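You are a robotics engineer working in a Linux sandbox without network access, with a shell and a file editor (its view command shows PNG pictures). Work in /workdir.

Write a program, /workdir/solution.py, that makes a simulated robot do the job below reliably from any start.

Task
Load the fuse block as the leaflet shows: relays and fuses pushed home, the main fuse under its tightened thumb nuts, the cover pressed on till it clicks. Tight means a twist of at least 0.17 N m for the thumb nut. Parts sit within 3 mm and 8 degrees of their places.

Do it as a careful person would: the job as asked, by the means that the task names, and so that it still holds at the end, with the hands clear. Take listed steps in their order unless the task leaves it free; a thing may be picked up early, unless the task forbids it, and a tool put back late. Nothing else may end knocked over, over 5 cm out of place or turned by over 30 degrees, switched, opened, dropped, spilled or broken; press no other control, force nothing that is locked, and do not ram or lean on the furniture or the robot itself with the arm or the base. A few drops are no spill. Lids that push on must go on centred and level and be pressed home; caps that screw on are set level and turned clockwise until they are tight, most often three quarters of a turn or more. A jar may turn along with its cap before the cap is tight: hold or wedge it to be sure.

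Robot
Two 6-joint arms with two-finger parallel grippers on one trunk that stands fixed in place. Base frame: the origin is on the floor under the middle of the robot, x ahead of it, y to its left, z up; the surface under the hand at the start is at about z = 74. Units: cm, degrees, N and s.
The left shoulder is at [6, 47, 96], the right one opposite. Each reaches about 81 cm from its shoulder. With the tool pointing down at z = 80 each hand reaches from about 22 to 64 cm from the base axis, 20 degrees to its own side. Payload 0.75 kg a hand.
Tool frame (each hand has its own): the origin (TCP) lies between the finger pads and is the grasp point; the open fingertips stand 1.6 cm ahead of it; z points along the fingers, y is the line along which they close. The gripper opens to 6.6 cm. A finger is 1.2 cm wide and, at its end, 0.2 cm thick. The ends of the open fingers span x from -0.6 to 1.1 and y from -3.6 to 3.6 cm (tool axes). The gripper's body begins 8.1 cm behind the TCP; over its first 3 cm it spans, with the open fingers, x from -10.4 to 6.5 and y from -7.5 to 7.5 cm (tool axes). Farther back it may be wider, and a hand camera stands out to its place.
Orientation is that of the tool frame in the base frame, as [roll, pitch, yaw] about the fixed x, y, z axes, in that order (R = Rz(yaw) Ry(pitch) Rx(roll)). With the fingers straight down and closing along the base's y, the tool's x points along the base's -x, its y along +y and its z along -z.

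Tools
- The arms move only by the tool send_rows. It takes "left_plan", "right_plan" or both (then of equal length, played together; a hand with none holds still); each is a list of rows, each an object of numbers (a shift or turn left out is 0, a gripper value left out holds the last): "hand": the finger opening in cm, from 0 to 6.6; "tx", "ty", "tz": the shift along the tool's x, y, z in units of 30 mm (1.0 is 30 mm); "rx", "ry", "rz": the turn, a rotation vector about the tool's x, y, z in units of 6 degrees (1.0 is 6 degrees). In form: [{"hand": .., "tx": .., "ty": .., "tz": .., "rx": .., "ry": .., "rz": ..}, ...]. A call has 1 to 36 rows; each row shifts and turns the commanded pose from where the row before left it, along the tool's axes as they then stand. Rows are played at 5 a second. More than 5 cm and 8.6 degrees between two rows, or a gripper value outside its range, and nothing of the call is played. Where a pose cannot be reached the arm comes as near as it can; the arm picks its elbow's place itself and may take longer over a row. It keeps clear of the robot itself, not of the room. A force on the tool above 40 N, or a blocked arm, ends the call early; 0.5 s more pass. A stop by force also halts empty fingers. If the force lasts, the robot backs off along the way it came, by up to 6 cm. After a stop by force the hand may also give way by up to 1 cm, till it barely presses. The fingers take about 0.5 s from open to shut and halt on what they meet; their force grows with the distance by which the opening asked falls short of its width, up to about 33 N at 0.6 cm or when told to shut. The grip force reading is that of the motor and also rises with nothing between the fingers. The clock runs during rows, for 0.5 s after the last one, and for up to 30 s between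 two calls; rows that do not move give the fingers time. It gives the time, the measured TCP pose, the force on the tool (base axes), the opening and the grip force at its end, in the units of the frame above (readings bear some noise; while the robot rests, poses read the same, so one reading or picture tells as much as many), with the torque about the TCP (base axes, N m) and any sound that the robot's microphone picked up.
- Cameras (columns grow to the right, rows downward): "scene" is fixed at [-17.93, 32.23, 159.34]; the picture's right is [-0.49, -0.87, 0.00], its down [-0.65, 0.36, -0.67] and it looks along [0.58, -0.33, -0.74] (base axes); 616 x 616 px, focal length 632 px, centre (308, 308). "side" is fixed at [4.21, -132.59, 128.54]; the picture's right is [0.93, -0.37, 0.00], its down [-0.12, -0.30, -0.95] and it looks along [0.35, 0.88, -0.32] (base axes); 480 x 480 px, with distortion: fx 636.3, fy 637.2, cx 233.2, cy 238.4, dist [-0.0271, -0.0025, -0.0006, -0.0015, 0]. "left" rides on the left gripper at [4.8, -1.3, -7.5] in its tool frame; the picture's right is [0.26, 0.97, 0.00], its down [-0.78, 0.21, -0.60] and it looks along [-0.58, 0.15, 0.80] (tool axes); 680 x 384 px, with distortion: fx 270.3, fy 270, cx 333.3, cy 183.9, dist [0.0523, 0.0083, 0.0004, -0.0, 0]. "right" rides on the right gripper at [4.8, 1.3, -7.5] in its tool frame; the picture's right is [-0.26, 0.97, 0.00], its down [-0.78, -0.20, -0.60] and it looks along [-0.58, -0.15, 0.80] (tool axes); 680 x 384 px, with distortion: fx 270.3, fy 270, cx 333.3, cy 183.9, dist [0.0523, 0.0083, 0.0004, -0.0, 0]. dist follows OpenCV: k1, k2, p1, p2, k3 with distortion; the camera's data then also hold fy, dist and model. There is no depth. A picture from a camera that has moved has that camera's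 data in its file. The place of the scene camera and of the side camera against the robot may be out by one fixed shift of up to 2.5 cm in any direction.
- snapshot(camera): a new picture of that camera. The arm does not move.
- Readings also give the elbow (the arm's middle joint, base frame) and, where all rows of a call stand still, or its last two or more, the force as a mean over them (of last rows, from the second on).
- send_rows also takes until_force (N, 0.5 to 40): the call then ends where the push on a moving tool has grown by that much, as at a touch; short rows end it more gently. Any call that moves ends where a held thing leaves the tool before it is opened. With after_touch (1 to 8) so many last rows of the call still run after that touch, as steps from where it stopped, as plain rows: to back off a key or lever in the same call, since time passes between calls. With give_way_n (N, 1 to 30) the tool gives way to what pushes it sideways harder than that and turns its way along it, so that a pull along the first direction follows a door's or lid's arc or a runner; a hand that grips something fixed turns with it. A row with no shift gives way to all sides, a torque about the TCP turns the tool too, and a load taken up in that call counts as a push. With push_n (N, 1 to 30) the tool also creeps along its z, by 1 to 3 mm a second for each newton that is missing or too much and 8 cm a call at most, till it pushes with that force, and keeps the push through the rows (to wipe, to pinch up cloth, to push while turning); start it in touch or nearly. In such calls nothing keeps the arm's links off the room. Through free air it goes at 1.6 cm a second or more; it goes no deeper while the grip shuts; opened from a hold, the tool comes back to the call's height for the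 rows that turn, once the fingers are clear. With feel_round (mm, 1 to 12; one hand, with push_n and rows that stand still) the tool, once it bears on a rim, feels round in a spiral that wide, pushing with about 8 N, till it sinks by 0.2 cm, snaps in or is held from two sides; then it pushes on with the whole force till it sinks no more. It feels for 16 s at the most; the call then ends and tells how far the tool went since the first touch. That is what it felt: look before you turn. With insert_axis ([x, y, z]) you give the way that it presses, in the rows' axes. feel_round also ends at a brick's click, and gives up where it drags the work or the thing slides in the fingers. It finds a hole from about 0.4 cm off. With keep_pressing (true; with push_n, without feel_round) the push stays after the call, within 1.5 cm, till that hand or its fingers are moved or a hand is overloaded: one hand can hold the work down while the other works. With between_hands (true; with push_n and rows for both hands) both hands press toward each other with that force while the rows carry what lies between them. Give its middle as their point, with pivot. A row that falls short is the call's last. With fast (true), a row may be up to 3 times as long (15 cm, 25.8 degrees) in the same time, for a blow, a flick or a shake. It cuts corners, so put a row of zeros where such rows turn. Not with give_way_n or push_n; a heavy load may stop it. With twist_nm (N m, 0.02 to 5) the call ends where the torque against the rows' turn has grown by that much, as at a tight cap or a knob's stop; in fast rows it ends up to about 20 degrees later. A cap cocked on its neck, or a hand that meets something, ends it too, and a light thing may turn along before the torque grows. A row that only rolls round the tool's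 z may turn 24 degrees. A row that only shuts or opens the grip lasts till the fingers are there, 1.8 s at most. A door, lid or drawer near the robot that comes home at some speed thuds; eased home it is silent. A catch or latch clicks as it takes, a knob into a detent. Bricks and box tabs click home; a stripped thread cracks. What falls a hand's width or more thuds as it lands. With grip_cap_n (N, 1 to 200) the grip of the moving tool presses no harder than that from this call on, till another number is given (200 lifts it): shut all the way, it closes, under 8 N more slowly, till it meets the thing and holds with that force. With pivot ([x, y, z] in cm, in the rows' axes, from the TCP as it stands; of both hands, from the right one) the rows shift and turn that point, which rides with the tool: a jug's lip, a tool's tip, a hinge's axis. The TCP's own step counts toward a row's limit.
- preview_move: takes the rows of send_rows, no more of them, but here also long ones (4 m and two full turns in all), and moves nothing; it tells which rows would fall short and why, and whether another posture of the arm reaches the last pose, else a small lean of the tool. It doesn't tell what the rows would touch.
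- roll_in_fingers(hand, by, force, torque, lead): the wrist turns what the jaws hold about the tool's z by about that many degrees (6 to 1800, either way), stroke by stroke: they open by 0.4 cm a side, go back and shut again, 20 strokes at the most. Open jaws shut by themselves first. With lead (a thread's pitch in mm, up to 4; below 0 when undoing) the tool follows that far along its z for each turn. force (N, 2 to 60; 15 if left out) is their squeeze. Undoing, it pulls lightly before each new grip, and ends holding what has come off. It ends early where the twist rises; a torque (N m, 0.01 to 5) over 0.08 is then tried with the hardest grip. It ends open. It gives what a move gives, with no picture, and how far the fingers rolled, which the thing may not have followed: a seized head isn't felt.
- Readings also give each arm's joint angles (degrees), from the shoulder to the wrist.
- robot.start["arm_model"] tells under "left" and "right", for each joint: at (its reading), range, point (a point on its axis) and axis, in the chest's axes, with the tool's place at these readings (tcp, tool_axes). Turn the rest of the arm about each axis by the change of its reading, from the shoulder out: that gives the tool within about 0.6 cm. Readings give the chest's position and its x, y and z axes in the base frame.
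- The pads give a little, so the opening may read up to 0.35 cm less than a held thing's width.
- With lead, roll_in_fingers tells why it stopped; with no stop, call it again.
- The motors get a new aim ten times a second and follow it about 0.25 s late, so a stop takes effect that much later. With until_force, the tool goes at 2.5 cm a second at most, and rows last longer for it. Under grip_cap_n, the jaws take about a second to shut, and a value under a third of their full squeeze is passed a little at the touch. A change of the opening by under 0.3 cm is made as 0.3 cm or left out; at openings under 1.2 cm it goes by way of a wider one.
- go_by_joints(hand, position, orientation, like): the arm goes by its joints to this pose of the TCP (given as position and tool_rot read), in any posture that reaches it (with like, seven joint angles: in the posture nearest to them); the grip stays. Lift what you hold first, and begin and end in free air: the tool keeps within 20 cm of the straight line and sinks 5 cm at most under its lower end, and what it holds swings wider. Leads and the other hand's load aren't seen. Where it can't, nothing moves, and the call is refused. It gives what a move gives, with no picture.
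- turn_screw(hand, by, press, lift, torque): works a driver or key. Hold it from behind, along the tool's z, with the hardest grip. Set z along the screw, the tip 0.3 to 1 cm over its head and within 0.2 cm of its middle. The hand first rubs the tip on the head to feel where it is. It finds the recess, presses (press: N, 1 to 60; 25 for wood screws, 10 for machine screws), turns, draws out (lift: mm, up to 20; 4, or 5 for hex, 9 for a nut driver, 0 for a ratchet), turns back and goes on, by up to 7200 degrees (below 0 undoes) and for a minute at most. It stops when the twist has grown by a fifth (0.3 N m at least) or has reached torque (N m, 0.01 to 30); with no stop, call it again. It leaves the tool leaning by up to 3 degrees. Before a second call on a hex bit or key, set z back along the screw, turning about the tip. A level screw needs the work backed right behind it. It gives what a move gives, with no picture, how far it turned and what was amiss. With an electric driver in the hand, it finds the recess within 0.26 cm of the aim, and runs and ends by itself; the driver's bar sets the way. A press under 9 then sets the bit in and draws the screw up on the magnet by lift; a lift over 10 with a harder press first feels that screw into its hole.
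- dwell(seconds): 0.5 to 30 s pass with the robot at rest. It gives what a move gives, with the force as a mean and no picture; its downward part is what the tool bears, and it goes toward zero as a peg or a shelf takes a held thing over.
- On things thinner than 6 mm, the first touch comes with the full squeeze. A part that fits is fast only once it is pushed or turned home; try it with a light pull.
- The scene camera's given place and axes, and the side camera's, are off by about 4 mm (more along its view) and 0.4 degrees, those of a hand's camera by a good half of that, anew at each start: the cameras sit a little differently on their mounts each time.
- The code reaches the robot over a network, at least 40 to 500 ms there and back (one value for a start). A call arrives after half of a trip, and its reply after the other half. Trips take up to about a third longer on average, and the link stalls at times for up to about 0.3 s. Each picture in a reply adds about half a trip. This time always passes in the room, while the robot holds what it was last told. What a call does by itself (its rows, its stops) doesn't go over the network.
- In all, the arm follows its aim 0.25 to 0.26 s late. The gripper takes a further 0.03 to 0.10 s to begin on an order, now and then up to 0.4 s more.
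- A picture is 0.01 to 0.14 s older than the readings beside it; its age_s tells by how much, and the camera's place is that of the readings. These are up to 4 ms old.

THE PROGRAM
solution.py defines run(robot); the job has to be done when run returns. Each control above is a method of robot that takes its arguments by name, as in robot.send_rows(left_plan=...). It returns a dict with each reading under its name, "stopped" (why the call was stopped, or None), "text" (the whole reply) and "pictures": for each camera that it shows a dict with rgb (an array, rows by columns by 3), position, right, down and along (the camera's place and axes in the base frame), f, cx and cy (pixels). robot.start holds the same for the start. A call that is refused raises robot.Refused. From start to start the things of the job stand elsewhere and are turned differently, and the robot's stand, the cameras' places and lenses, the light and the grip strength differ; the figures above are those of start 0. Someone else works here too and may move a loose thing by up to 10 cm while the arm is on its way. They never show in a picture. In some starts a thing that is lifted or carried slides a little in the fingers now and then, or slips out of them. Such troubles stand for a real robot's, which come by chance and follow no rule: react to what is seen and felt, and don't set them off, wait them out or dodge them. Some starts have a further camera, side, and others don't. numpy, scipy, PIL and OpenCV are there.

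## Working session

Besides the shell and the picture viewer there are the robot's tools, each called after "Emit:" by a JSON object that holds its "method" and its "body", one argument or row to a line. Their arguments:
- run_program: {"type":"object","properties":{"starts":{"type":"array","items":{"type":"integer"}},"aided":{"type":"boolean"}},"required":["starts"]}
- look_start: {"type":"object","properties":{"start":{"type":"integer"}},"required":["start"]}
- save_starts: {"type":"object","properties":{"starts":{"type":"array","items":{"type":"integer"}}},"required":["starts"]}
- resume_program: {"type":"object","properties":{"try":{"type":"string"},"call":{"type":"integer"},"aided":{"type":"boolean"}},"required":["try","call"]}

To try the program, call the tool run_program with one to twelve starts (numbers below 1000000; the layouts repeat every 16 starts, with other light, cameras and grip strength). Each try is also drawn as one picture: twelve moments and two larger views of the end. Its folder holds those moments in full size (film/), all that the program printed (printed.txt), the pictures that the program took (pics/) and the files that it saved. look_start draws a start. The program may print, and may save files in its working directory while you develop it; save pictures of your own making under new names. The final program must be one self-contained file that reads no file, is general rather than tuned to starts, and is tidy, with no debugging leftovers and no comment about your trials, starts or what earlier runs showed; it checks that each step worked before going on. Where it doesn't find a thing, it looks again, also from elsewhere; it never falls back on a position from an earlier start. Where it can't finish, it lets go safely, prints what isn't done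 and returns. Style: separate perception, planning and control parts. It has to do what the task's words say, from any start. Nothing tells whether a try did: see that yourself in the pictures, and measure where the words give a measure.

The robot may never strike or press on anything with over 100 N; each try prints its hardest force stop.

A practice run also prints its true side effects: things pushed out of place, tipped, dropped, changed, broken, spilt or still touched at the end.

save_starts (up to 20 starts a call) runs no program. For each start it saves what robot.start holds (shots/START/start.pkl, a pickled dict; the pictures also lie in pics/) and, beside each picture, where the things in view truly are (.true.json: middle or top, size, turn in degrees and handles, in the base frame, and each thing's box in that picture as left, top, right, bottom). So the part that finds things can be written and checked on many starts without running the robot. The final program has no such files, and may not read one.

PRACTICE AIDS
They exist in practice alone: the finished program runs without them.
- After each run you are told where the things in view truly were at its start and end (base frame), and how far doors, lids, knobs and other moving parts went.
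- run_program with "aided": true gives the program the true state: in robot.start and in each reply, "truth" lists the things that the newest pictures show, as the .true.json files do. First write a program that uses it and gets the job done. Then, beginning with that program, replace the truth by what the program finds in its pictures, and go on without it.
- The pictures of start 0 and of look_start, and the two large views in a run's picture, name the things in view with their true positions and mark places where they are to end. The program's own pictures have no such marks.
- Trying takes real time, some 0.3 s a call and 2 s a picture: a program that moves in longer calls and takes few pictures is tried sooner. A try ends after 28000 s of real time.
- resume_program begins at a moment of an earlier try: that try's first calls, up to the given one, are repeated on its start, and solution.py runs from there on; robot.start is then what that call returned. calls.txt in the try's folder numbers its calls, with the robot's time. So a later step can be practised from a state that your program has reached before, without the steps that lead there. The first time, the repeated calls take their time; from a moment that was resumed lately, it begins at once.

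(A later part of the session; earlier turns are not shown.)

View /tmp/a.png

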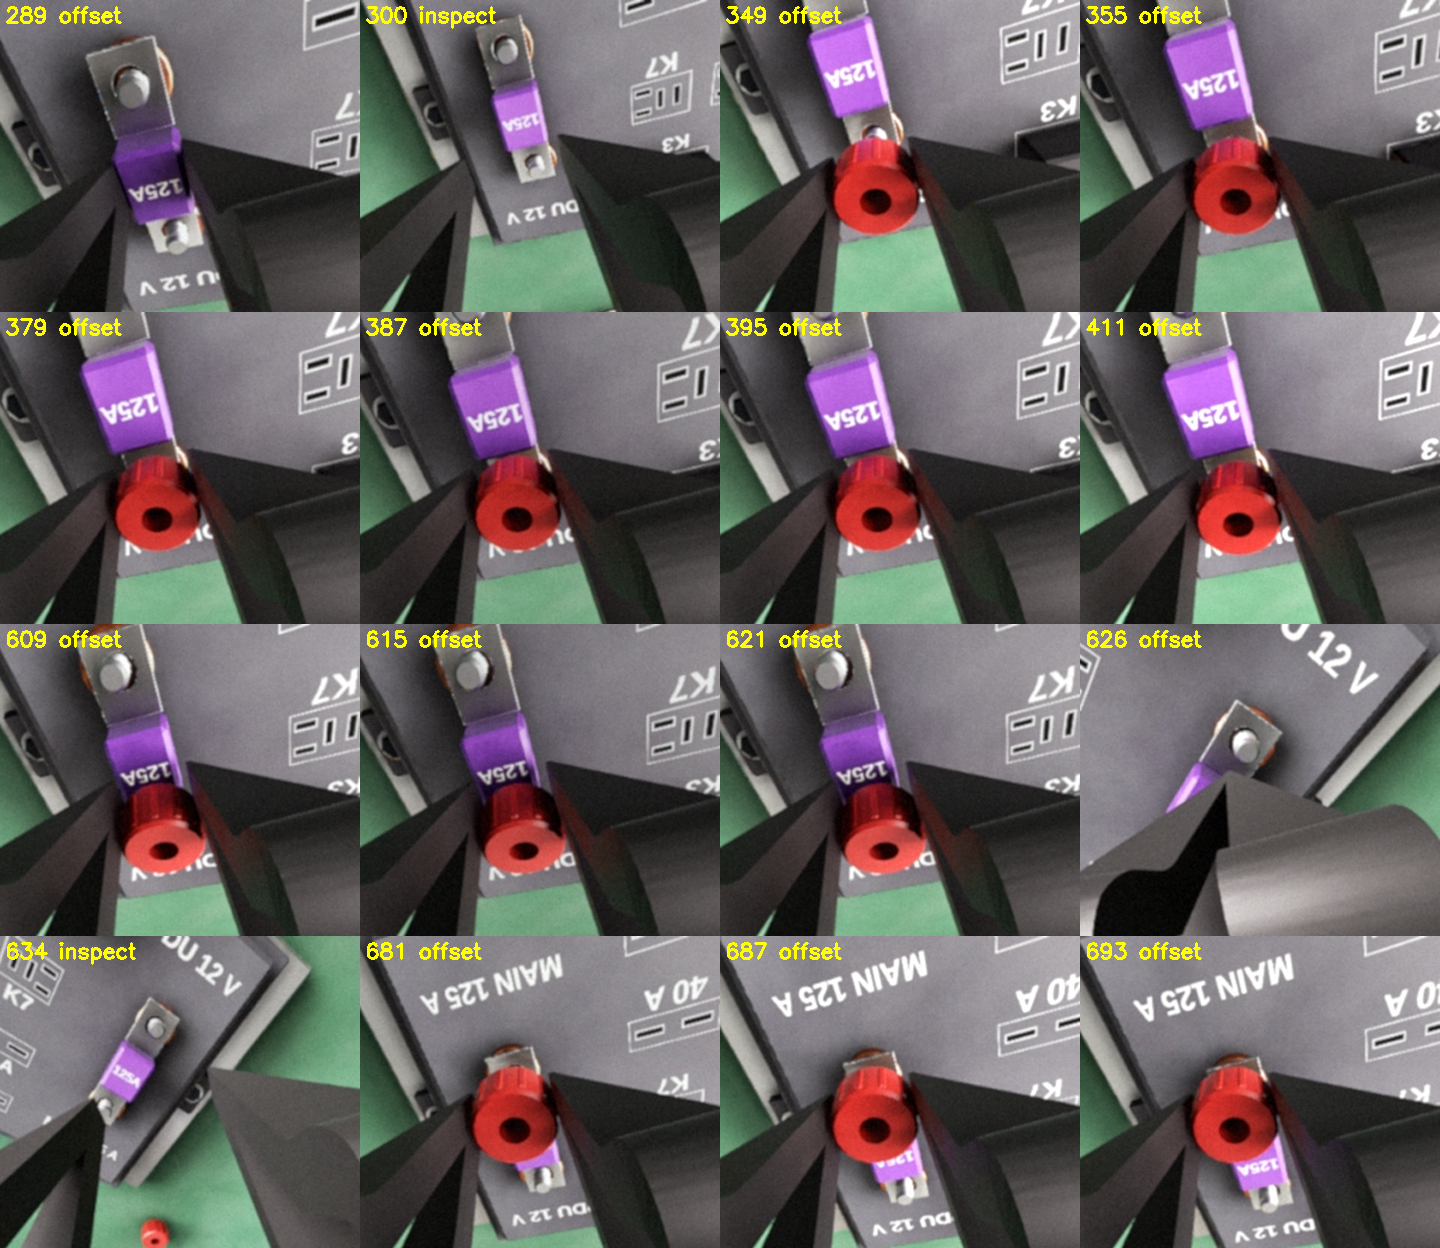

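```bash
cd /workdir && ls && wc -l src/*.py exp/*.py dev/*.py && cat build.py && cat src/a_geometry.py src/b_shot.py
```

```text
build.py
dev
exp
old
pics
runs
shots
solution.py
src
start0
   116 src/a_geometry.py
   274 src/b_shot.py
   156 src/c_kit.py
   159 src/d_things.py
    58 src/e_plan.py
   174 src/f_arm.py
   199 src/g_job.py
    97 exp/f1.py
    45 exp/f2.py
    24 exp/g1.py
    15 exp/trace.py
    25 dev/an.py
    17 dev/an1.py
    21 dev/an2.py
    67 dev/ba.py
    20 dev/base.py
    64 dev/blk.py
     8 dev/crop.py
    64 dev/dims.py
    11 dev/dims2.py
    64 dev/fing.py
    36 dev/fing2.py
    82 dev/font.py
    30 dev/kin.py
    20 dev/mosaic.py
    16 dev/reach.py
     4 dev/says.py
    15 dev/t1.py
    15 dev/t2.py
    50 dev/tex.py
    49 dev/tops.py
    13 dev/v1.py
     5 dev/v2.py
    10 dev/views.py
    27 dev/viz.py
  2050 total
import sys,glob,re
args=sys.argv[1:]; final=args==['final']
parts=[open(f).read().strip('\n') for f in sorted(glob.glob('/workdir/src/*.py'))]
if not final: parts+=[open(f).read().strip('\n') for f in ['/workdir/exp/trace.py']+args]
text='\n\n\n'.join(parts)+'\n'
text=re.sub(r'^ *#D .*\n','',text,flags=re.M) if final else re.sub(r'^( *)#D ',r'\1',text,flags=re.M)
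open('/workdir/solution.py','w').write(text)
"""Loads the fuse block: relays, fuses, the main fuse under its thumb nuts, then the cover."""

from dataclasses import dataclass

import cv2
import numpy as np
from scipy.spatial.transform import Rotation

# ======================================================================================
# Geometry: poses are 4 x 4 matrices, lengths are in cm, angles in degrees
# ======================================================================================


def frame(rot=None, pos=None):
    pose = np.eye(4)
    if rot is not None:
        pose[:3, :3] = rot
    if pos is not None:
        pose[:3, 3] = pos
    return pose


def shift(x=0.0, y=0.0, z=0.0):
    return frame(pos=(x, y, z))


def turn(axis, degrees):
    return frame(Rotation.from_euler(axis, degrees, degrees=True).as_matrix())


def level(x, y, yaw, z):
    return shift(x, y, z) @ turn("z", yaw)


def down(yaw=0.0, lean=0.0):
    """The tool pointing down, turned by `yaw` and leaning about the line along which it closes."""
    return turn("z", yaw) @ turn("y", lean) @ frame(np.diag([-1.0, 1.0, -1.0]))


def inv(pose):
    rot = pose[:3, :3].T
    return frame(rot, -rot @ pose[:3, 3])


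def carry(pose, points):
    return np.asarray(points, float) @ pose[:3, :3].T + pose[:3, 3]


def from_step(step):
    """The pose made of a shift and a rotation vector."""
    return frame(Rotation.from_rotvec(step[3:], degrees=True).as_matrix(), step[:3])


def to_step(pose):
    return np.r_[pose[:3, 3], Rotation.from_matrix(pose[:3, :3]).as_rotvec(degrees=True)]


def nudged(pose, step):
    """The pose shifted, and turned about its own origin, along the room's axes."""
    return frame(from_step(step)[:3, :3] @ pose[:3, :3], pose[:3, 3] + step[:3])


def between(start, end):
    """The step that nudges `start` to `end`."""
    return to_step(frame(end[:3, :3] @ start[:3, :3].T, end[:3, 3] - start[:3, 3]))


def heading(pose):
    return np.degrees(np.arctan2(pose[1, 0] - pose[0, 1], pose[0, 0] + pose[1, 1]))


def wrap(angle, period=360.0):
    return (angle + period / 2) % period - period / 2


def norm(vector):
    return float(np.linalg.norm(vector))


def ring(radius, *heights):
    angles = np.linspace(0, 2 * np.pi, 24, endpoint=False)
    return np.array([(radius * np.cos(a), radius * np.sin(a), z) for z in heights for a in angles])


def cuboid(half_x, half_y, *heights):
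    return np.array([(a * half_x, b * half_y, z) for z in heights for a, b in ((1, 1), (1, -1), (-1, -1), (-1, 1))])


def along(corners, count):
    """Evenly spaced points round a closed line, and the same points moved on a little."""
    closed = np.vstack([corners, corners[0]])
    run = np.r_[0.0, np.linalg.norm(np.diff(closed, axis=0), axis=1).cumsum()]
    at = (np.arange(count) + [[0.5], [0.51]]) / count * run[-1]
    return np.stack([np.interp(at, run, column) for column in closed.T], -1)


def lattice(*counts):
    """Whole-numbered points from -count to count along each axis."""
    return np.stack(np.meshgrid(*[np.arange(-c, c + 1) for c in counts]), -1).reshape(-1, len(counts))


def robust_fit(misses, count):
    """Fits `count` unknowns, each expected within 0 +- 1, so that pairs of scaled misses vanish.

    Gives the solution, its covariance and the size of each pair that is left.
    """
    x, weights = np.zeros(count), 1.0
    for tolerance in (30.0, 15.0, 8.0, 4.0, 2.5, 2.5, 2.5):
        now = misses(x)
        slope = np.stack([(misses(x + d) - now) / 1e-4 for d in np.eye(count) * 1e-4], -1)
        now, slope = (now.T * weights).T.ravel(), (slope.T * weights).T.reshape(-1, count)
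        spread = np.linalg.inv(slope.T @ slope + np.eye(count))
        x = x - spread @ (slope.T @ now + x)
        left = np.linalg.norm(misses(x), axis=1)
        weights = 1 / (1 + (left / tolerance) ** 2)
    return x, spread, left
# ======================================================================================
# Perception: pictures, and the faces that are looked for in them
# ======================================================================================

# Mixes of red, green and blue that bring out one colour.
RED, PURPLE, PALE, BRIGHT = np.array([(1, -1, 0), (0, -1, 1), (1, -2, 1), (0.5, 0, 0.5)], np.float32)


class Shot:
    """A picture from a hand's camera, which sits at `mount` on a tool whose pose reads `read`."""

    def __init__(self, picture, side, read, mount):
        self.rgb = np.array(picture["rgb"], np.float32)
        self.grey = cv2.cvtColor(self.rgb, cv2.COLOR_RGB2GRAY)
        self.focal = np.array([picture["f"], picture.get("fy", picture["f"])], float)
        self.centre = np.array([picture["cx"], picture["cy"]], float)
        self.dist = np.array(picture.get("dist", np.zeros(5)), float)
        self.side, self.read, self.mount = side, read, mount
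        self.clear = np.pad(np.ones(np.subtract(self.grey.shape, 4), np.float32), 2)

    def hide(self, points):
        """Leaves out what lies behind a convex body, given by points in the camera's frame."""
        cv2.fillConvexPoly(self.clear, cv2.convexHull(np.round(self.pixels(points)).astype(np.int32)), 0.0)

    def pixels(self, points):
        """Where points given in the camera's frame appear."""
        depth = np.maximum(points[..., 2], 1e-3)
        x, y = np.clip(points[..., 0] / depth, -3, 3), np.clip(points[..., 1] / depth, -3, 3)
        k1, k2, p1, p2, k3 = self.dist
        r2 = x * x + y * y
        gain = 1 + r2 * (k1 + r2 * (k2 + r2 * k3))
        u = x * gain + 2 * p1 * x * y + p2 * (r2 + 2 * x * x)
        v = y * gain + p1 * (r2 + 2 * y * y) + 2 * p2 * x * y
        return np.stack([u, v], -1) * self.focal + self.centre

    def shows(self, pixels):
        return sample(self.clear, pixels) > 0.5

    def grain(self, points):
        """The length that a pixel covers at points given in the camera's frame."""
        return np.linalg.norm(points, axis=-1) / self.focal[0]

    def from_above(self, image, seen, middle, res):
        """The face whose pose in the camera is `seen`, as if seen from above, and where it is in view."""
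        x, y = np.meshgrid(*[(m - np.arange(2 * m + 1)) * res for m in middle], indexing="ij")
        where = self.pixels(carry(seen, np.stack([x, y, np.zeros_like(x)], -1)))
        return sample(image, where), self.shows(where)

    def normals(self, line):
        """The pixels of a line's points (see `along`) and the directions to its left in the picture."""
        here, ahead = self.pixels(line)
        across = (ahead - here)[..., ::-1] * (1, -1)
        return here, across / (np.linalg.norm(across, axis=-1, keepdims=True) + 1e-9)


def sample(image, pixels):
    where = np.array(pixels, np.float32, ndmin=3)
    values = cv2.remap(image, where[..., 0], where[..., 1], cv2.INTER_LINEAR, borderMode=cv2.BORDER_REPLICATE)
    return values.reshape(np.shape(pixels)[:-1] + image.shape[2:])


def blurred(image, sigma):
    return cv2.GaussianBlur(image, (0, 0), sigma)


def tints(rgb):
    """Two hues and a little of the brightness; light and colour cast merely shift them."""
    red, green, blue = np.moveaxis(np.log(rgb + 25.0), -1, 0)
    return np.dstack([red - green, blue - green, 0.1 * (red + green + blue)]).astype(np.float32)


def strokes(grey, res):
    """Fine print at an even contrast."""
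    fine = blurred(grey, 0.08 / res) - blurred(grey, 0.3 / res)
    return fine / np.sqrt(blurred(fine * fine, 0.6 / res) + (0.3 * fine.std()) ** 2 + 1e-9)


def greenness(rgb):
    return np.clip(rgb @ PALE / -2, 0, 40)


def peak(scores):
    """The highest score and its place, between cells."""
    _, best, _, (col, row) = cv2.minMaxLoc(scores)
    if not (0 < row < scores.shape[0] - 1 and 0 < col < scores.shape[1] - 1):
        return -1.0, np.array([row, col], float)
    near = scores[row - 1:row + 2, col - 1:col + 2].astype(float)
    slope = np.array([near[2, 1] - near[0, 1], near[1, 2] - near[1, 0]]) / 2
    cross = (near[2, 2] - near[2, 0] - near[0, 2] + near[0, 0]) / 4
    bend = np.array([[near[2, 1] + near[0, 1] - 2 * best, cross], [cross, near[1, 2] + near[1, 0] - 2 * best]])
    return best, np.array([row, col]) + np.clip(-np.linalg.pinv(bend) @ slope, -1, 1)


# Centre lines of the printed letters, in hundredths of the type size.
STROKES = {
    "0": "28,64 16,61 11,48 11,20 17,8 28,4 38,8 44,20 44,48 39,61 28,64",
    "1": "11,54 30,62 30,5 / 11,5 46,5",
    "2": "11,55 18,62 29,65 41,61 44,48 39,38 18,20 9,7 46,6",
    "3": "11,55 18,62 28,65 40,61 45,52 36,37 25,35 38,33 46,20 41,7 29,4 16,7 10,14",
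    "4": "40,5 40,62 33,62 6,20 49,19",
    "5": "43,63 13,63 12,36 31,40 42,36 47,21 41,9 30,4 17,7 11,13",
    "6": "43,59 33,65 20,62 12,50 10,30 16,10 29,4 42,8 46,22 42,36 29,38 15,33",
    "7": "9,63 45,62 31,37 23,20 20,6",
    "A": "11,5 32,63 40,63 61,5 / 20,23 52,23",
    "D": "14,6 14,63 36,63 53,56 61,35 54,14 38,6 14,6",
    "I": "14,6 14,63",
    "K": "14,5 14,63 / 58,64 14,22 / 33,37 61,4",
    "M": "13,6 13,63 20,63 41,6 63,63 70,63 70,6",
    "N": "13,6 13,63 18,63 54,6 59,6 59,63",
    "P": "14,6 14,63 40,63 52,58 56,47 52,35 40,30 14,30",
    "U": "13,63 13,25 19,10 36,5 53,10 59,25 59,63",
    "V": "10,63 31,6 36,6 57,63",
}
ADVANCE = {" ": 27.8, "I": 27.8, "M": 83.3, "P": 66.7, "V": 66.7, **dict.fromkeys("ADKNU", 72.2)}


class Drawing:
    """A level face as seen from above, x up and y to the left; `marks` are its telling patches."""

    FINE = 4

    def __init__(self, half, res, ground):
        self.res = res
        self.middle = np.round(np.array(half) / res).astype(int)
        self.canvas = np.full((*((2 * self.middle + 1) * self.FINE), np.size(ground)), ground, np.float32)
        self.marks = []
        self._blurred = {}

    def __len__(self):
        return len(self.marks)

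    def _corners(self, points):
        cells = (self.middle - np.array(points)[:, :2] / self.res + 0.5) * self.FINE - 0.5
        return np.round(cells[:, ::-1] * 16).astype(np.int32)

    def blot(self, points, shade):
        cv2.fillConvexPoly(self.canvas, cv2.convexHull(self._corners(points)), shade, cv2.LINE_8, 4)

    def box(self, x, y, half_x, half_y, shade):
        trim = 0.5 * self.res / self.FINE
        self.blot(cuboid(half_x - trim, half_y - trim, 0) + (x, y, 0), shade)

    def text(self, words, x, y, size, shade=1.0):
        """Writes words centred on (x, y); gives each letter's middle and half size."""
        widths = [ADVANCE.get(c, 55.6) - 5.5 * (words[i:i + 2] == " A") for i, c in enumerate(words)]
        unit, letters = size / 100, []
        left = y + sum(widths) * unit / 2
        thick = max(1, round(13.0 * unit / self.res * self.FINE))
        for letter, width in zip(words, widths):
            if letter != " ":
                for stroke in STROKES[letter].split("/"):
                    line = np.array([p.split(",") for p in stroke.split()], float)
                    points = np.c_[x + (line[:, 1] - 34.4) * unit, left - line[:, 0] * unit]
                    cv2.polylines(self.canvas, [self._corners(points)], False, shade, thick, cv2.LINE_8, 4)
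                letters.append((x, left - width * unit / 2, 0.45 * size, max(width, 50) * unit / 2 + 0.04))
            left -= width * unit
        return letters

    def picture(self, blur=0.0):
        key = round(max(blur / self.res, 0.5) * 2) / 2
        if key not in self._blurred:
            small = cv2.resize(self.canvas, None, fx=1 / self.FINE, fy=1 / self.FINE, interpolation=cv2.INTER_AREA)
            self._blurred[key] = blurred(small, key)
        return self._blurred[key]

    def search(self, shot, guesses, reach):
        """Where the whole drawing fits best within `reach` of each guess: (score, pose in the camera), best first."""
        res, pad, found = self.res, int(reach / self.res) + 1, []
        coloured = self.canvas.shape[2] == 3
        image, prepare = (shot.rgb, tints) if coloured else (shot.grey, lambda grey: strokes(grey, res))
        image = blurred(image, max(0.5, 0.4 * res / shot.grain(guesses[0][:3, 3])))
        pattern = prepare(self.picture())
        for guess in guesses:
            view, valid = shot.from_above(image, guess, self.middle + pad, res)
            if valid.any():
                view = prepare(view)
                view[~valid] = np.median(view[valid], axis=0)
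                view[::2] += 0.06  # a ripple, so that faint likenesses score low
                score, place = peak(cv2.matchTemplate(view, pattern, cv2.TM_CCOEFF_NORMED))
                found.append((score, guess @ shift(*(pad - place) * res)))
        return sorted(found, key=lambda entry: -entry[0])

    def clues(self, shot, seen, reach):
        """Finds the marks within `reach` of where `seen` puts them: (point, pixel, weight matrix) each."""
        res, pad, found = self.res, int(np.ceil(reach / self.res)) + 1, []
        for x, y, half_x, half_y in self.marks:
            cell, size = np.round(np.array([(x, y), (half_x, half_y)]) / res).astype(int)
            point = np.r_[cell * res, 0.0]
            centre, (r0, c0), (r1, c1) = carry(seen, point), self.middle - cell - size, self.middle - cell + size + 1
            if centre[2] < 1.0 or not shot.shows(shot.pixels(centre)):
                continue
            window, valid = shot.from_above(shot.grey, seen @ shift(*point), size + pad, res)
            pattern = self.picture(0.9 * shot.grain(centre))[r0:r1, c0:c1]
            score, place = peak(cv2.matchTemplate(window, pattern, cv2.TM_CCOEFF_NORMED))
            row, col = np.round(place).astype(int)
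            if score > (0.6 if reach > 0.2 else 0.68) and valid[row:row + 2 * size[0], col:col + 2 * size[1]].all():
                found.append((point, shot.pixels(carry(seen, point + np.r_[(pad - place) * res, 0.0])), np.eye(2)))
        return found


class Solid:
    """Convex bodies, as (mix of colours, corners), each showing more of its mix than what is round it."""

    COUNT = 24

    def __init__(self, *bodies):
        self.bodies = bodies

    def __len__(self):
        return self.COUNT * len(self.bodies)

    def clues(self, shot, seen, reach):
        """Finds the outlines within `reach` of where `seen` puts them: (point, pixel, weight matrix) each."""
        far, found = 1.5 + reach / shot.grain(seen[:3, 3]), []
        steps = np.arange(-far, far, 0.25)
        for mix, corners in self.bodies:
            hull = cv2.convexHull(shot.pixels(carry(seen, corners)).astype(np.float32), returnPoints=False)
            line = along(corners[hull.ravel()], self.COUNT)
            here, out = shot.normals(carry(seen, line))
            profiles = sample(blurred(shot.rgb @ mix, 0.8), here[:, None] + steps[:, None] * out[:, None])
            for point, pixel, way, fall in zip(line[0], here, out, profiles[:, :-4] - profiles[:, 4:]):
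                best = fall.argmax()
                pixel = pixel + steps[best + 2] * way
                if 0 < best < len(fall) - 1 and fall[best] > 3.0 and shot.shows(pixel):
                    found.append((point, pixel, 0.4 * np.outer(way, way)))
        return found


def gather(shot, seen, faces, reach):
    """Looks for (pose, face, play) entries of a thing at `seen`; gives the scaled misses as a function of its pose."""
    found = [(carry(pose, point), pixel, weight, play) for pose, face, play in faces
             for point, pixel, weight in face.clues(shot, seen @ pose, reach)]
    if not found:
        return None
    points, pixels, weights, play = map(np.array, zip(*found))
    weights /= np.hypot(0.3, (play + 0.1 * reach) / shot.grain(carry(seen, points)))[:, None, None]
    return lambda pose: np.einsum("nij,nj->ni", weights, shot.pixels(carry(pose, points)) - pixels)


def find_piece(shot, kind, start, slack):
    """The pose in the camera of a piece near `start`, free to shift and turn by about `slack`; None if not there."""
    seen = start
    for face, reach in kind.passes:
        misses = gather(shot, seen, [(np.eye(4), face, 0.0)], reach)
        if misses is None:
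            return None
        step, _, left = robust_fit(lambda x: misses(start @ from_step(x * slack)), 6)
        seen = start @ from_step(step * slack)
    #D trace('piece', name=kind.name, good=int((left < 2.5).sum()), of=len(face), step=step * slack)
    return seen if (left < 2.5).sum() >= 0.4 * len(face) else None


# The corners of the finger on the tool's +y side, from its pad: at the tip and farther back.
FINGER = np.array([(0.93, 0.38, 1.6), (0.93, 0.0, 1.6), (0.0, 0.0, 1.6),
                   (1.48, 1.43, -1.0), (1.48, 0.26, -1.0), (-0.93, 0.26, -1.0),
                   (2.3, 4.0, -5.0), (2.3, 0.66, -5.0), (-2.4, 0.66, -5.0)])


def fingers(gap):
    return [(FINGER + (0, gap / 2, 0)) * (1, side, 1) for side in (1, -1)]


def find_mount(shot, gap):
    """Where a hand's camera truly sits, from the fingertips against the table; None if they don't show."""
    one, other = fingers(gap)
    lines = [pair for a, b in ((3, 0), (1, 2), (2, 5)) for pair in ((one[a], one[b]), (other[b], other[a]))]
    parts = np.linspace(0.1, 0.9, 12)[:, None] + [[[0.0]], [[0.01]]]
    outline, offset = np.hstack([a + (b - a) * parts for a, b in lines]), np.zeros(3)
    for step, width in ((0.12, 3.0), (0.04, 1.0), (0.012, 1.0)):
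        trials, image = offset + lattice(6, 6, 6) * step, blurred(greenness(shot.rgb), width)
        here, left = shot.normals(carry(inv(shot.mount), outline[:, None] - trials[:, None]))
        scores = (sample(image, here - width * left) - sample(image, here + width * left)).mean(-1)
        offset = trials[scores.argmax()]
    return shift(*offset) @ shot.mount if scores.max() > 6.0 and norm(offset) < 0.9 else None
```

```bash
cd /workdir && cat src/c_kit.py src/d_things.py
```

```text
# ======================================================================================
# Perception: what the pieces look like and where the leaflet puts them
# ======================================================================================

TABLE_Z, TRAY_Z, BLOCK_Z = 74.0, 75.78, 78.5
TABLE_GREEN = (95, 150, 115)


@dataclass(frozen=True)
class Shape:
    """A plug-in part's housing, with its hole in the tray and its outline and slots on the block."""

    half: tuple
    body: float
    blades: float
    type_size: float
    hole: tuple
    outline: tuple
    slots: tuple


LARGE = Shape((1.4, 1.4), 2.5, 1.1, 0.64, (1.22, 0.95), (1.5, 1.5),
              ((0.81, 0, 0.138, 0.412), (0, 0.84, 0.412, 0.138), (0, -0.84, 0.412, 0.138), (-0.83, 0, 0.412, 0.138)))
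SMALL = Shape((0.78, 1.15), 2.6, 1.1, 0.46, (0.53, 1.07), (0.868, 1.25),
              ((0, 0.7, 0.412, 0.138), (0, 0, 0.412, 0.138), (0.45, -0.745, 0.138, 0.345), (-0.45, -0.745, 0.138, 0.345)))
BLADE = Shape((0.45, 1.46), 2.2, 1.25, 0.868, (0.13, 1.3), (0.54, 1.555),
              ((0, 0.82, 0.138, 0.5), (0, -0.82, 0.138, 0.5)))


@dataclass(frozen=True, eq=False)
class Kind:
    """A sort of piece. Its frame lies in the middle of its top, with x across the grip."""

    name: str
    width: float     # across the grip
    depth: float     # how far the fingers reach down its sides
    height: float    # as it stands on the table
    period: float    # the turn after which it is the same; 0 if it is round
    passes: tuple    # (face, reach) to look for, from rough to fine
    blots: tuple     # (corners, colour) as seen from afar
    shape: Shape = None


def plug_in(name, shape, colour, lines, ink):
    """A relay or a blade fuse, its label upright from -x."""
    label, letters = (Drawing((1.5, 1.5), res, 0.8 - 0.5 * ink) for res in (0.03, 0.02))
    for row, words in enumerate(lines):
        x, y = 0.01 + 0.696 * ((len(lines) - 1) / 2 - row), 0.04 * shape.type_size - 0.005 * (len(lines) - 1)
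        label.text(words, x, y, shape.type_size, ink)
        letters.marks += letters.text(words, x, y, shape.type_size, ink)
    reach = np.abs(letters.marks)
    label.marks = [(0.0, 0.0, *(reach[:, :2] + reach[:, 2:]).max(0) + (0.0, 0.08))]
    return Kind(name, 2 * shape.half[0], shape.body - 0.9, shape.body + shape.blades, 360,
                ((label, 0.6), (letters, 0.12), (letters, 0.05)), ((cuboid(*shape.half, 0), colour),), shape)


def outlined(name, width, depth, height, period, *bodies):
    """A piece known by its outlines, as (mix of colours, corners, colour)."""
    solid = Solid(*[body[:2] for body in bodies])
    return Kind(name, width, depth, height, period, tuple((solid, reach) for reach in (0.5, 0.25, 0.12, 0.06)),
                tuple(body[1:] for body in bodies))


WHITE = plug_in("white relay", LARGE, (235, 235, 235), ("12V", "70A"), 0.0)
BLACK = plug_in("black relay", LARGE, (55, 55, 58), ("12V", "40A"), 1.0)
BLUE = plug_in("blue relay", SMALL, (50, 100, 215), ("12V 20A",), 1.0)
BROWN = plug_in("brown relay", SMALL, (130, 80, 55), ("12V 30A",), 1.0)
AMPS = {amps: plug_in(f"{amps} A fuse", BLADE, colour, (str(amps),), ink) for amps, colour, ink in (
    (20, (220, 205, 70), 0.0), (30, (60, 160, 80), 1.0), (40, (230, 145, 55), 0.0),
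    (50, (205, 50, 50), 1.0), (60, (50, 95, 205), 1.0))}
MAIN_FUSE = outlined("main fuse", 1.9, 1.15, 1.4, 180,
                     (PALE, cuboid(0.95, 3.555, -1.12), (200, 200, 200)),
                     (PURPLE, cuboid(0.96, 1.21, 0.0), (135, 70, 185)),
                     *[(-PALE, ring(0.415, -1.12) + (0, y, 0), TABLE_GREEN) for y in (2.55, -2.55)])
NUT = outlined("thumb nut", 2.5, 1.2, 1.45, 0,
               (RED, ring(1.27, 0.0, -1.44), (220, 60, 55)), (RED, ring(1.27, 0.0), (220, 60, 55)),
               (-RED, ring(0.39, 0.0), (50, 20, 20)))
COVER = outlined("cover", 1.4, 1.35, 6.4, 180,
                 (PALE, cuboid(0.71, 2.8, 0.0, -1.6), (215, 215, 215)), (BRIGHT, cuboid(0.68, 2.78, 0.0), (215, 215, 215)))
COVER_HALF = (8.5, 11.5)


@dataclass(frozen=True)
class Place:
    """Where on the tray or the block a piece belongs: its top when home, and its way there once it has entered."""

    name: str
    kind: Kind
    x: float
    y: float
    z: float
    travel: float
    yaw: float = 0.0

    @property
    def top(self):
        return level(self.x, self.y, self.yaw, self.z)


def slot(name, kind, x, y):
    return Place(name, kind, x, y, kind.shape.body, kind.shape.blades)


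HOLES = [slot(kind.name, kind, x, 11.0 - 5.5 * column)
         for x, row in ((5.45, (WHITE, BLACK, BLACK, BLUE, BLUE)),
                        (-0.35, (AMPS[50], AMPS[60], AMPS[60], BROWN, BROWN)),
                        (-5.15, (AMPS[20], AMPS[20], AMPS[30], AMPS[30], AMPS[40])))
         for column, kind in enumerate(row)]
RELAY_SOCKETS = ([slot(f"K{k + 1}", kind, 5.41, 8.31 - 4.61 * k) for k, kind in enumerate((BLACK, WHITE, BLACK))]
                 + [slot(f"K{k + 4}", kind, 1.0, 8.6 - 3.4 * k) for k, kind in enumerate((BLUE, BROWN, BROWN, BLUE))])
FUSE_SOCKETS = [slot(f"{amps} A", AMPS[amps], x, 8.6 - 3.4 * k)
                for x, row in ((-2.8, (30, 60, 20, 40)), (-6.0, (20, 50, 30, 60))) for k, amps in enumerate(row)]
MAIN_SEAT = Place("MAIN", MAIN_FUSE, -0.17, -7.7, 1.85, 1.1, 90.0)
STUDS = [Place(name, NUT, x, -7.7, 2.18, 0.82, 90.0) for name, x in (("far stud", 2.38), ("near stud", -2.72))]
LEDGE = Place("block", COVER, 0.0, 0.0, 5.2, 1.2)


def block_print(res):
    face = Drawing((7.8, 10.6), res, 0.3)
    for socket in RELAY_SOCKETS + FUSE_SOCKETS:
        x, y, (half_x, half_y) = socket.x, socket.y, socket.kind.shape.outline
        face.box(x, y, half_x + 0.022, half_y + 0.022, 1.0)
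        face.box(x, y, half_x - 0.022, half_y - 0.022, 0.3)
        for dx, dy, slot_x, slot_y in socket.kind.shape.slots:
            face.box(x + dx, y + dy, slot_x + 0.035, slot_y + 0.035, 1.0)
            face.box(x + dx, y + dy, slot_x - 0.04, slot_y - 0.04, 0.0)
            face.marks.append((x + dx, y + dy, slot_x + 0.2, slot_y + 0.2))
        face.marks += face.text(socket.name, x - half_x - 0.553, y + 0.015, 1.02)
    face.marks += face.text("PDU 12 V", 5.813, -7.712, 1.14) + face.text("MAIN 125 A", -5.792, -7.67, 0.92)
    return face


def hole_print(shape):
    face = Drawing((1.8, 1.8), 0.04, 0.9)
    face.box(0.0, 0.0, *shape.hole, 0.0)
    face.marks = [(0.0, 0.0, shape.hole[0] + 0.35, shape.hole[1] + 0.35)]
    return face


def tray_sketch(filled):
    """The tray's colours, with a rim of table round it."""
    face = Drawing((9.5, 15.0), 0.25, TABLE_GREEN)
    face.box(0.42, 0.0, 7.5, 13.25, (210, 210, 210))
    for hole in HOLES:
        shape, colour = hole.kind.shape, hole.kind.blots[0][1]
        half = np.maximum(shape.half, 0.7) if hole in filled else shape.hole
        face.box(hole.x, hole.y, *half, colour if hole in filled else (30, 30, 30))
    return face


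def piece_sketch(kind):
    """A piece's colours, with a rim of table round it."""
    face = Drawing(np.abs(kind.blots[0][0][:, :2]).max(0) + 0.8, 0.15, TABLE_GREEN)
    for corners, colour in kind.blots:
        face.blot(corners, colour)
    return face
# ======================================================================================
# Perception: where things stand
# ======================================================================================


class Belief:
    """A Gaussian estimate of the arms' reading errors and of where the things stand."""

    def __init__(self):
        self.mean, self.cov, self.spans = np.zeros(0), np.zeros((0, 0)), {}

    def __getitem__(self, name):
        return self.mean[self.spans[name]]

    def reset(self, name, value, sigma):
        if name not in self.spans:
            self.spans[name] = len(self.mean) + np.arange(len(value))
            self.mean, self.cov = np.pad(self.mean, (0, len(value))), np.pad(self.cov, (0, len(value)))
        span = self.spans[name]
        self.mean[span], self.cov[span], self.cov[:, span] = value, 0.0, 0.0
        self.loosen(name, sigma)

    def loosen(self, name, sigma):
        self.cov[self.spans[name], self.spans[name]] += np.square(sigma)

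    def fit(self, names, misses):
        """The named values that best explain the misses, what is left of these, and a way to adopt them."""
        span = np.concatenate([self.spans[name] for name in names])
        root = np.linalg.cholesky(self.cov[np.ix_(span, span)])
        step, spread, left = robust_fit(lambda x: misses(self.mean[span] + root @ x), len(span))

        def adopt():
            gain = self.cov[:, span] @ np.linalg.inv(root).T
            self.mean += gain @ step
            self.cov += gain @ (spread - np.eye(len(span))) @ gain.T

        return self.mean[span] + root @ step, left, adopt

    def camera(self, shot):
        return nudged(shot.read, self[shot.side]) @ shot.mount


class Thing:
    """Something that stands level at a known height."""

    def __init__(self, belief, name, height):
        self.belief, self.name, self.height = belief, name, height

    @property
    def pose(self):
        return level(*self.belief[self.name], self.height)

    def seen(self, shot):
        """Its expected pose in a picture's camera."""
        return inv(self.belief.camera(shot)) @ self.pose

    def expect(self, pose):
        self.belief.reset(self.name, [*pose[:2, 3], heading(pose)], [1.5, 1.5, 4.0])

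    def faces(self, reach):
        """What there is to see: (pose on the thing, face, how far it may be off)."""
        raise NotImplementedError

    def follow(self, shot, seen, reaches, enough):
        """Closes in on the faces from a guess, and adopts the result if enough clues agree."""
        def seen_with(values):
            return inv(nudged(shot.read, values[:6]) @ shot.mount) @ level(*values[6:], self.height)

        for reach in reaches:
            misses = gather(shot, seen, self.faces(reach), reach)
            if misses is None:
                return False
            values, left, adopt = self.belief.fit((shot.side, self.name), lambda v: misses(seen_with(v)))
            seen = seen_with(values)
        #D trace('follow', name=self.name, n=len(left), good=int((left < 2.5).sum()), enough=enough, left=np.median(left), seen=seen)
        if (left < 2.5).sum() < enough:
            return False
        adopt()
        return True


class Block(Thing):
    def __init__(self, belief):
        super().__init__(belief, "block", BLOCK_Z)
        self.print, self.coarse = block_print(0.04), block_print(0.1)
        self.filled = []

    def faces(self, reach):
        return [(np.eye(4), self.print, 0.0)] + [(place.top, place.kind.passes[0][0], 0.07) for place in self.filled]

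    def track(self, shot):
        """Refines the estimate from a picture in which the block is about where it was expected."""
        return self.follow(shot, self.seen(shot), (0.4, 0.12), 9)

    def _candidates(self, shot, pose, reach, swing):
        seen = inv(self.belief.camera(shot)) @ pose
        guesses = [seen @ level(0, 0, yaw, lift) for yaw in range(-swing, swing + 1, 3) for lift in (-0.8, 0.0, 0.8)]
        return [guess for _, guess in self.coarse.search(shot, guesses, reach)[:4]]

    def regain(self, shot):
        """Finds the block again after a long move."""
        guesses = self._candidates(shot, self.pose, 3.0, 6) + [self.seen(shot)]
        return any(self.follow(shot, guess, (0.5, 0.25, 0.12), 14) for guess in guesses)

    def find(self, shot, middle, reach):
        for guess in self._candidates(shot, shift(*middle, BLOCK_Z), reach, 15):
            self.expect(self.belief.camera(shot) @ guess)
            if self.follow(shot, guess, (0.5, 0.25, 0.12), 25):
                return True
        return False


class Tray(Thing):
    def __init__(self, belief):
        super().__init__(belief, "tray", TRAY_Z)
        self.filled = list(HOLES)
        self.holes = {shape: hole_print(shape) for shape in (LARGE, SMALL, BLADE)}

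    def faces(self, reach):
        return [(hole.top, hole.kind.passes[0][0], 0.04) if hole in self.filled else
                (shift(hole.x, hole.y), self.holes[hole.kind.shape], 0.03) for hole in HOLES]

    def track(self, shot):
        return self.follow(shot, self.seen(shot), (0.4, 0.12), 2)

    def find(self, shot, middle, reach):
        camera = self.belief.camera(shot)
        guesses = [inv(camera) @ level(*middle, yaw, TRAY_Z + 0.8) for yaw in range(-80, 81, 4)]
        for score, guess in tray_sketch(self.filled).search(shot, guesses, reach)[:3]:
            #D trace('guess', name=self.name, score=score, pose=camera @ guess)
            self.expect(camera @ guess)
            if self.follow(shot, self.seen(shot), (1.3, 0.5, 0.15), 4):
                return True
        return False


class Loose(Thing):
    """A piece that stands on the table."""

    def __init__(self, belief, kind):
        super().__init__(belief, kind.name, TABLE_Z + kind.height)
        self.kind, self.sketch = kind, piece_sketch(kind)

    def faces(self, reach):
        return [(np.eye(4), next(face for face, within in self.kind.passes if within <= reach), 0.0)]

    def track(self, shot):
        reaches = [reach for _, reach in self.kind.passes]
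        return self.follow(shot, self.seen(shot), reaches, 0.5 * len(self.kind.passes[-1][0]))

    def find(self, shot, middle, reach):
        camera, period = self.belief.camera(shot), self.kind.period
        guesses = [inv(camera) @ level(*middle, yaw, self.height) for yaw in np.arange(-period / 2, period / 2 + 1, 10)]
        for score, guess in self.sketch.search(shot, guesses, reach)[:5]:
            #D trace('guess', name=self.name, score=score, pose=camera @ guess)
            self.expect(camera @ guess)
            if score > 0.68 and self.track(shot):
                return True
        return False
```

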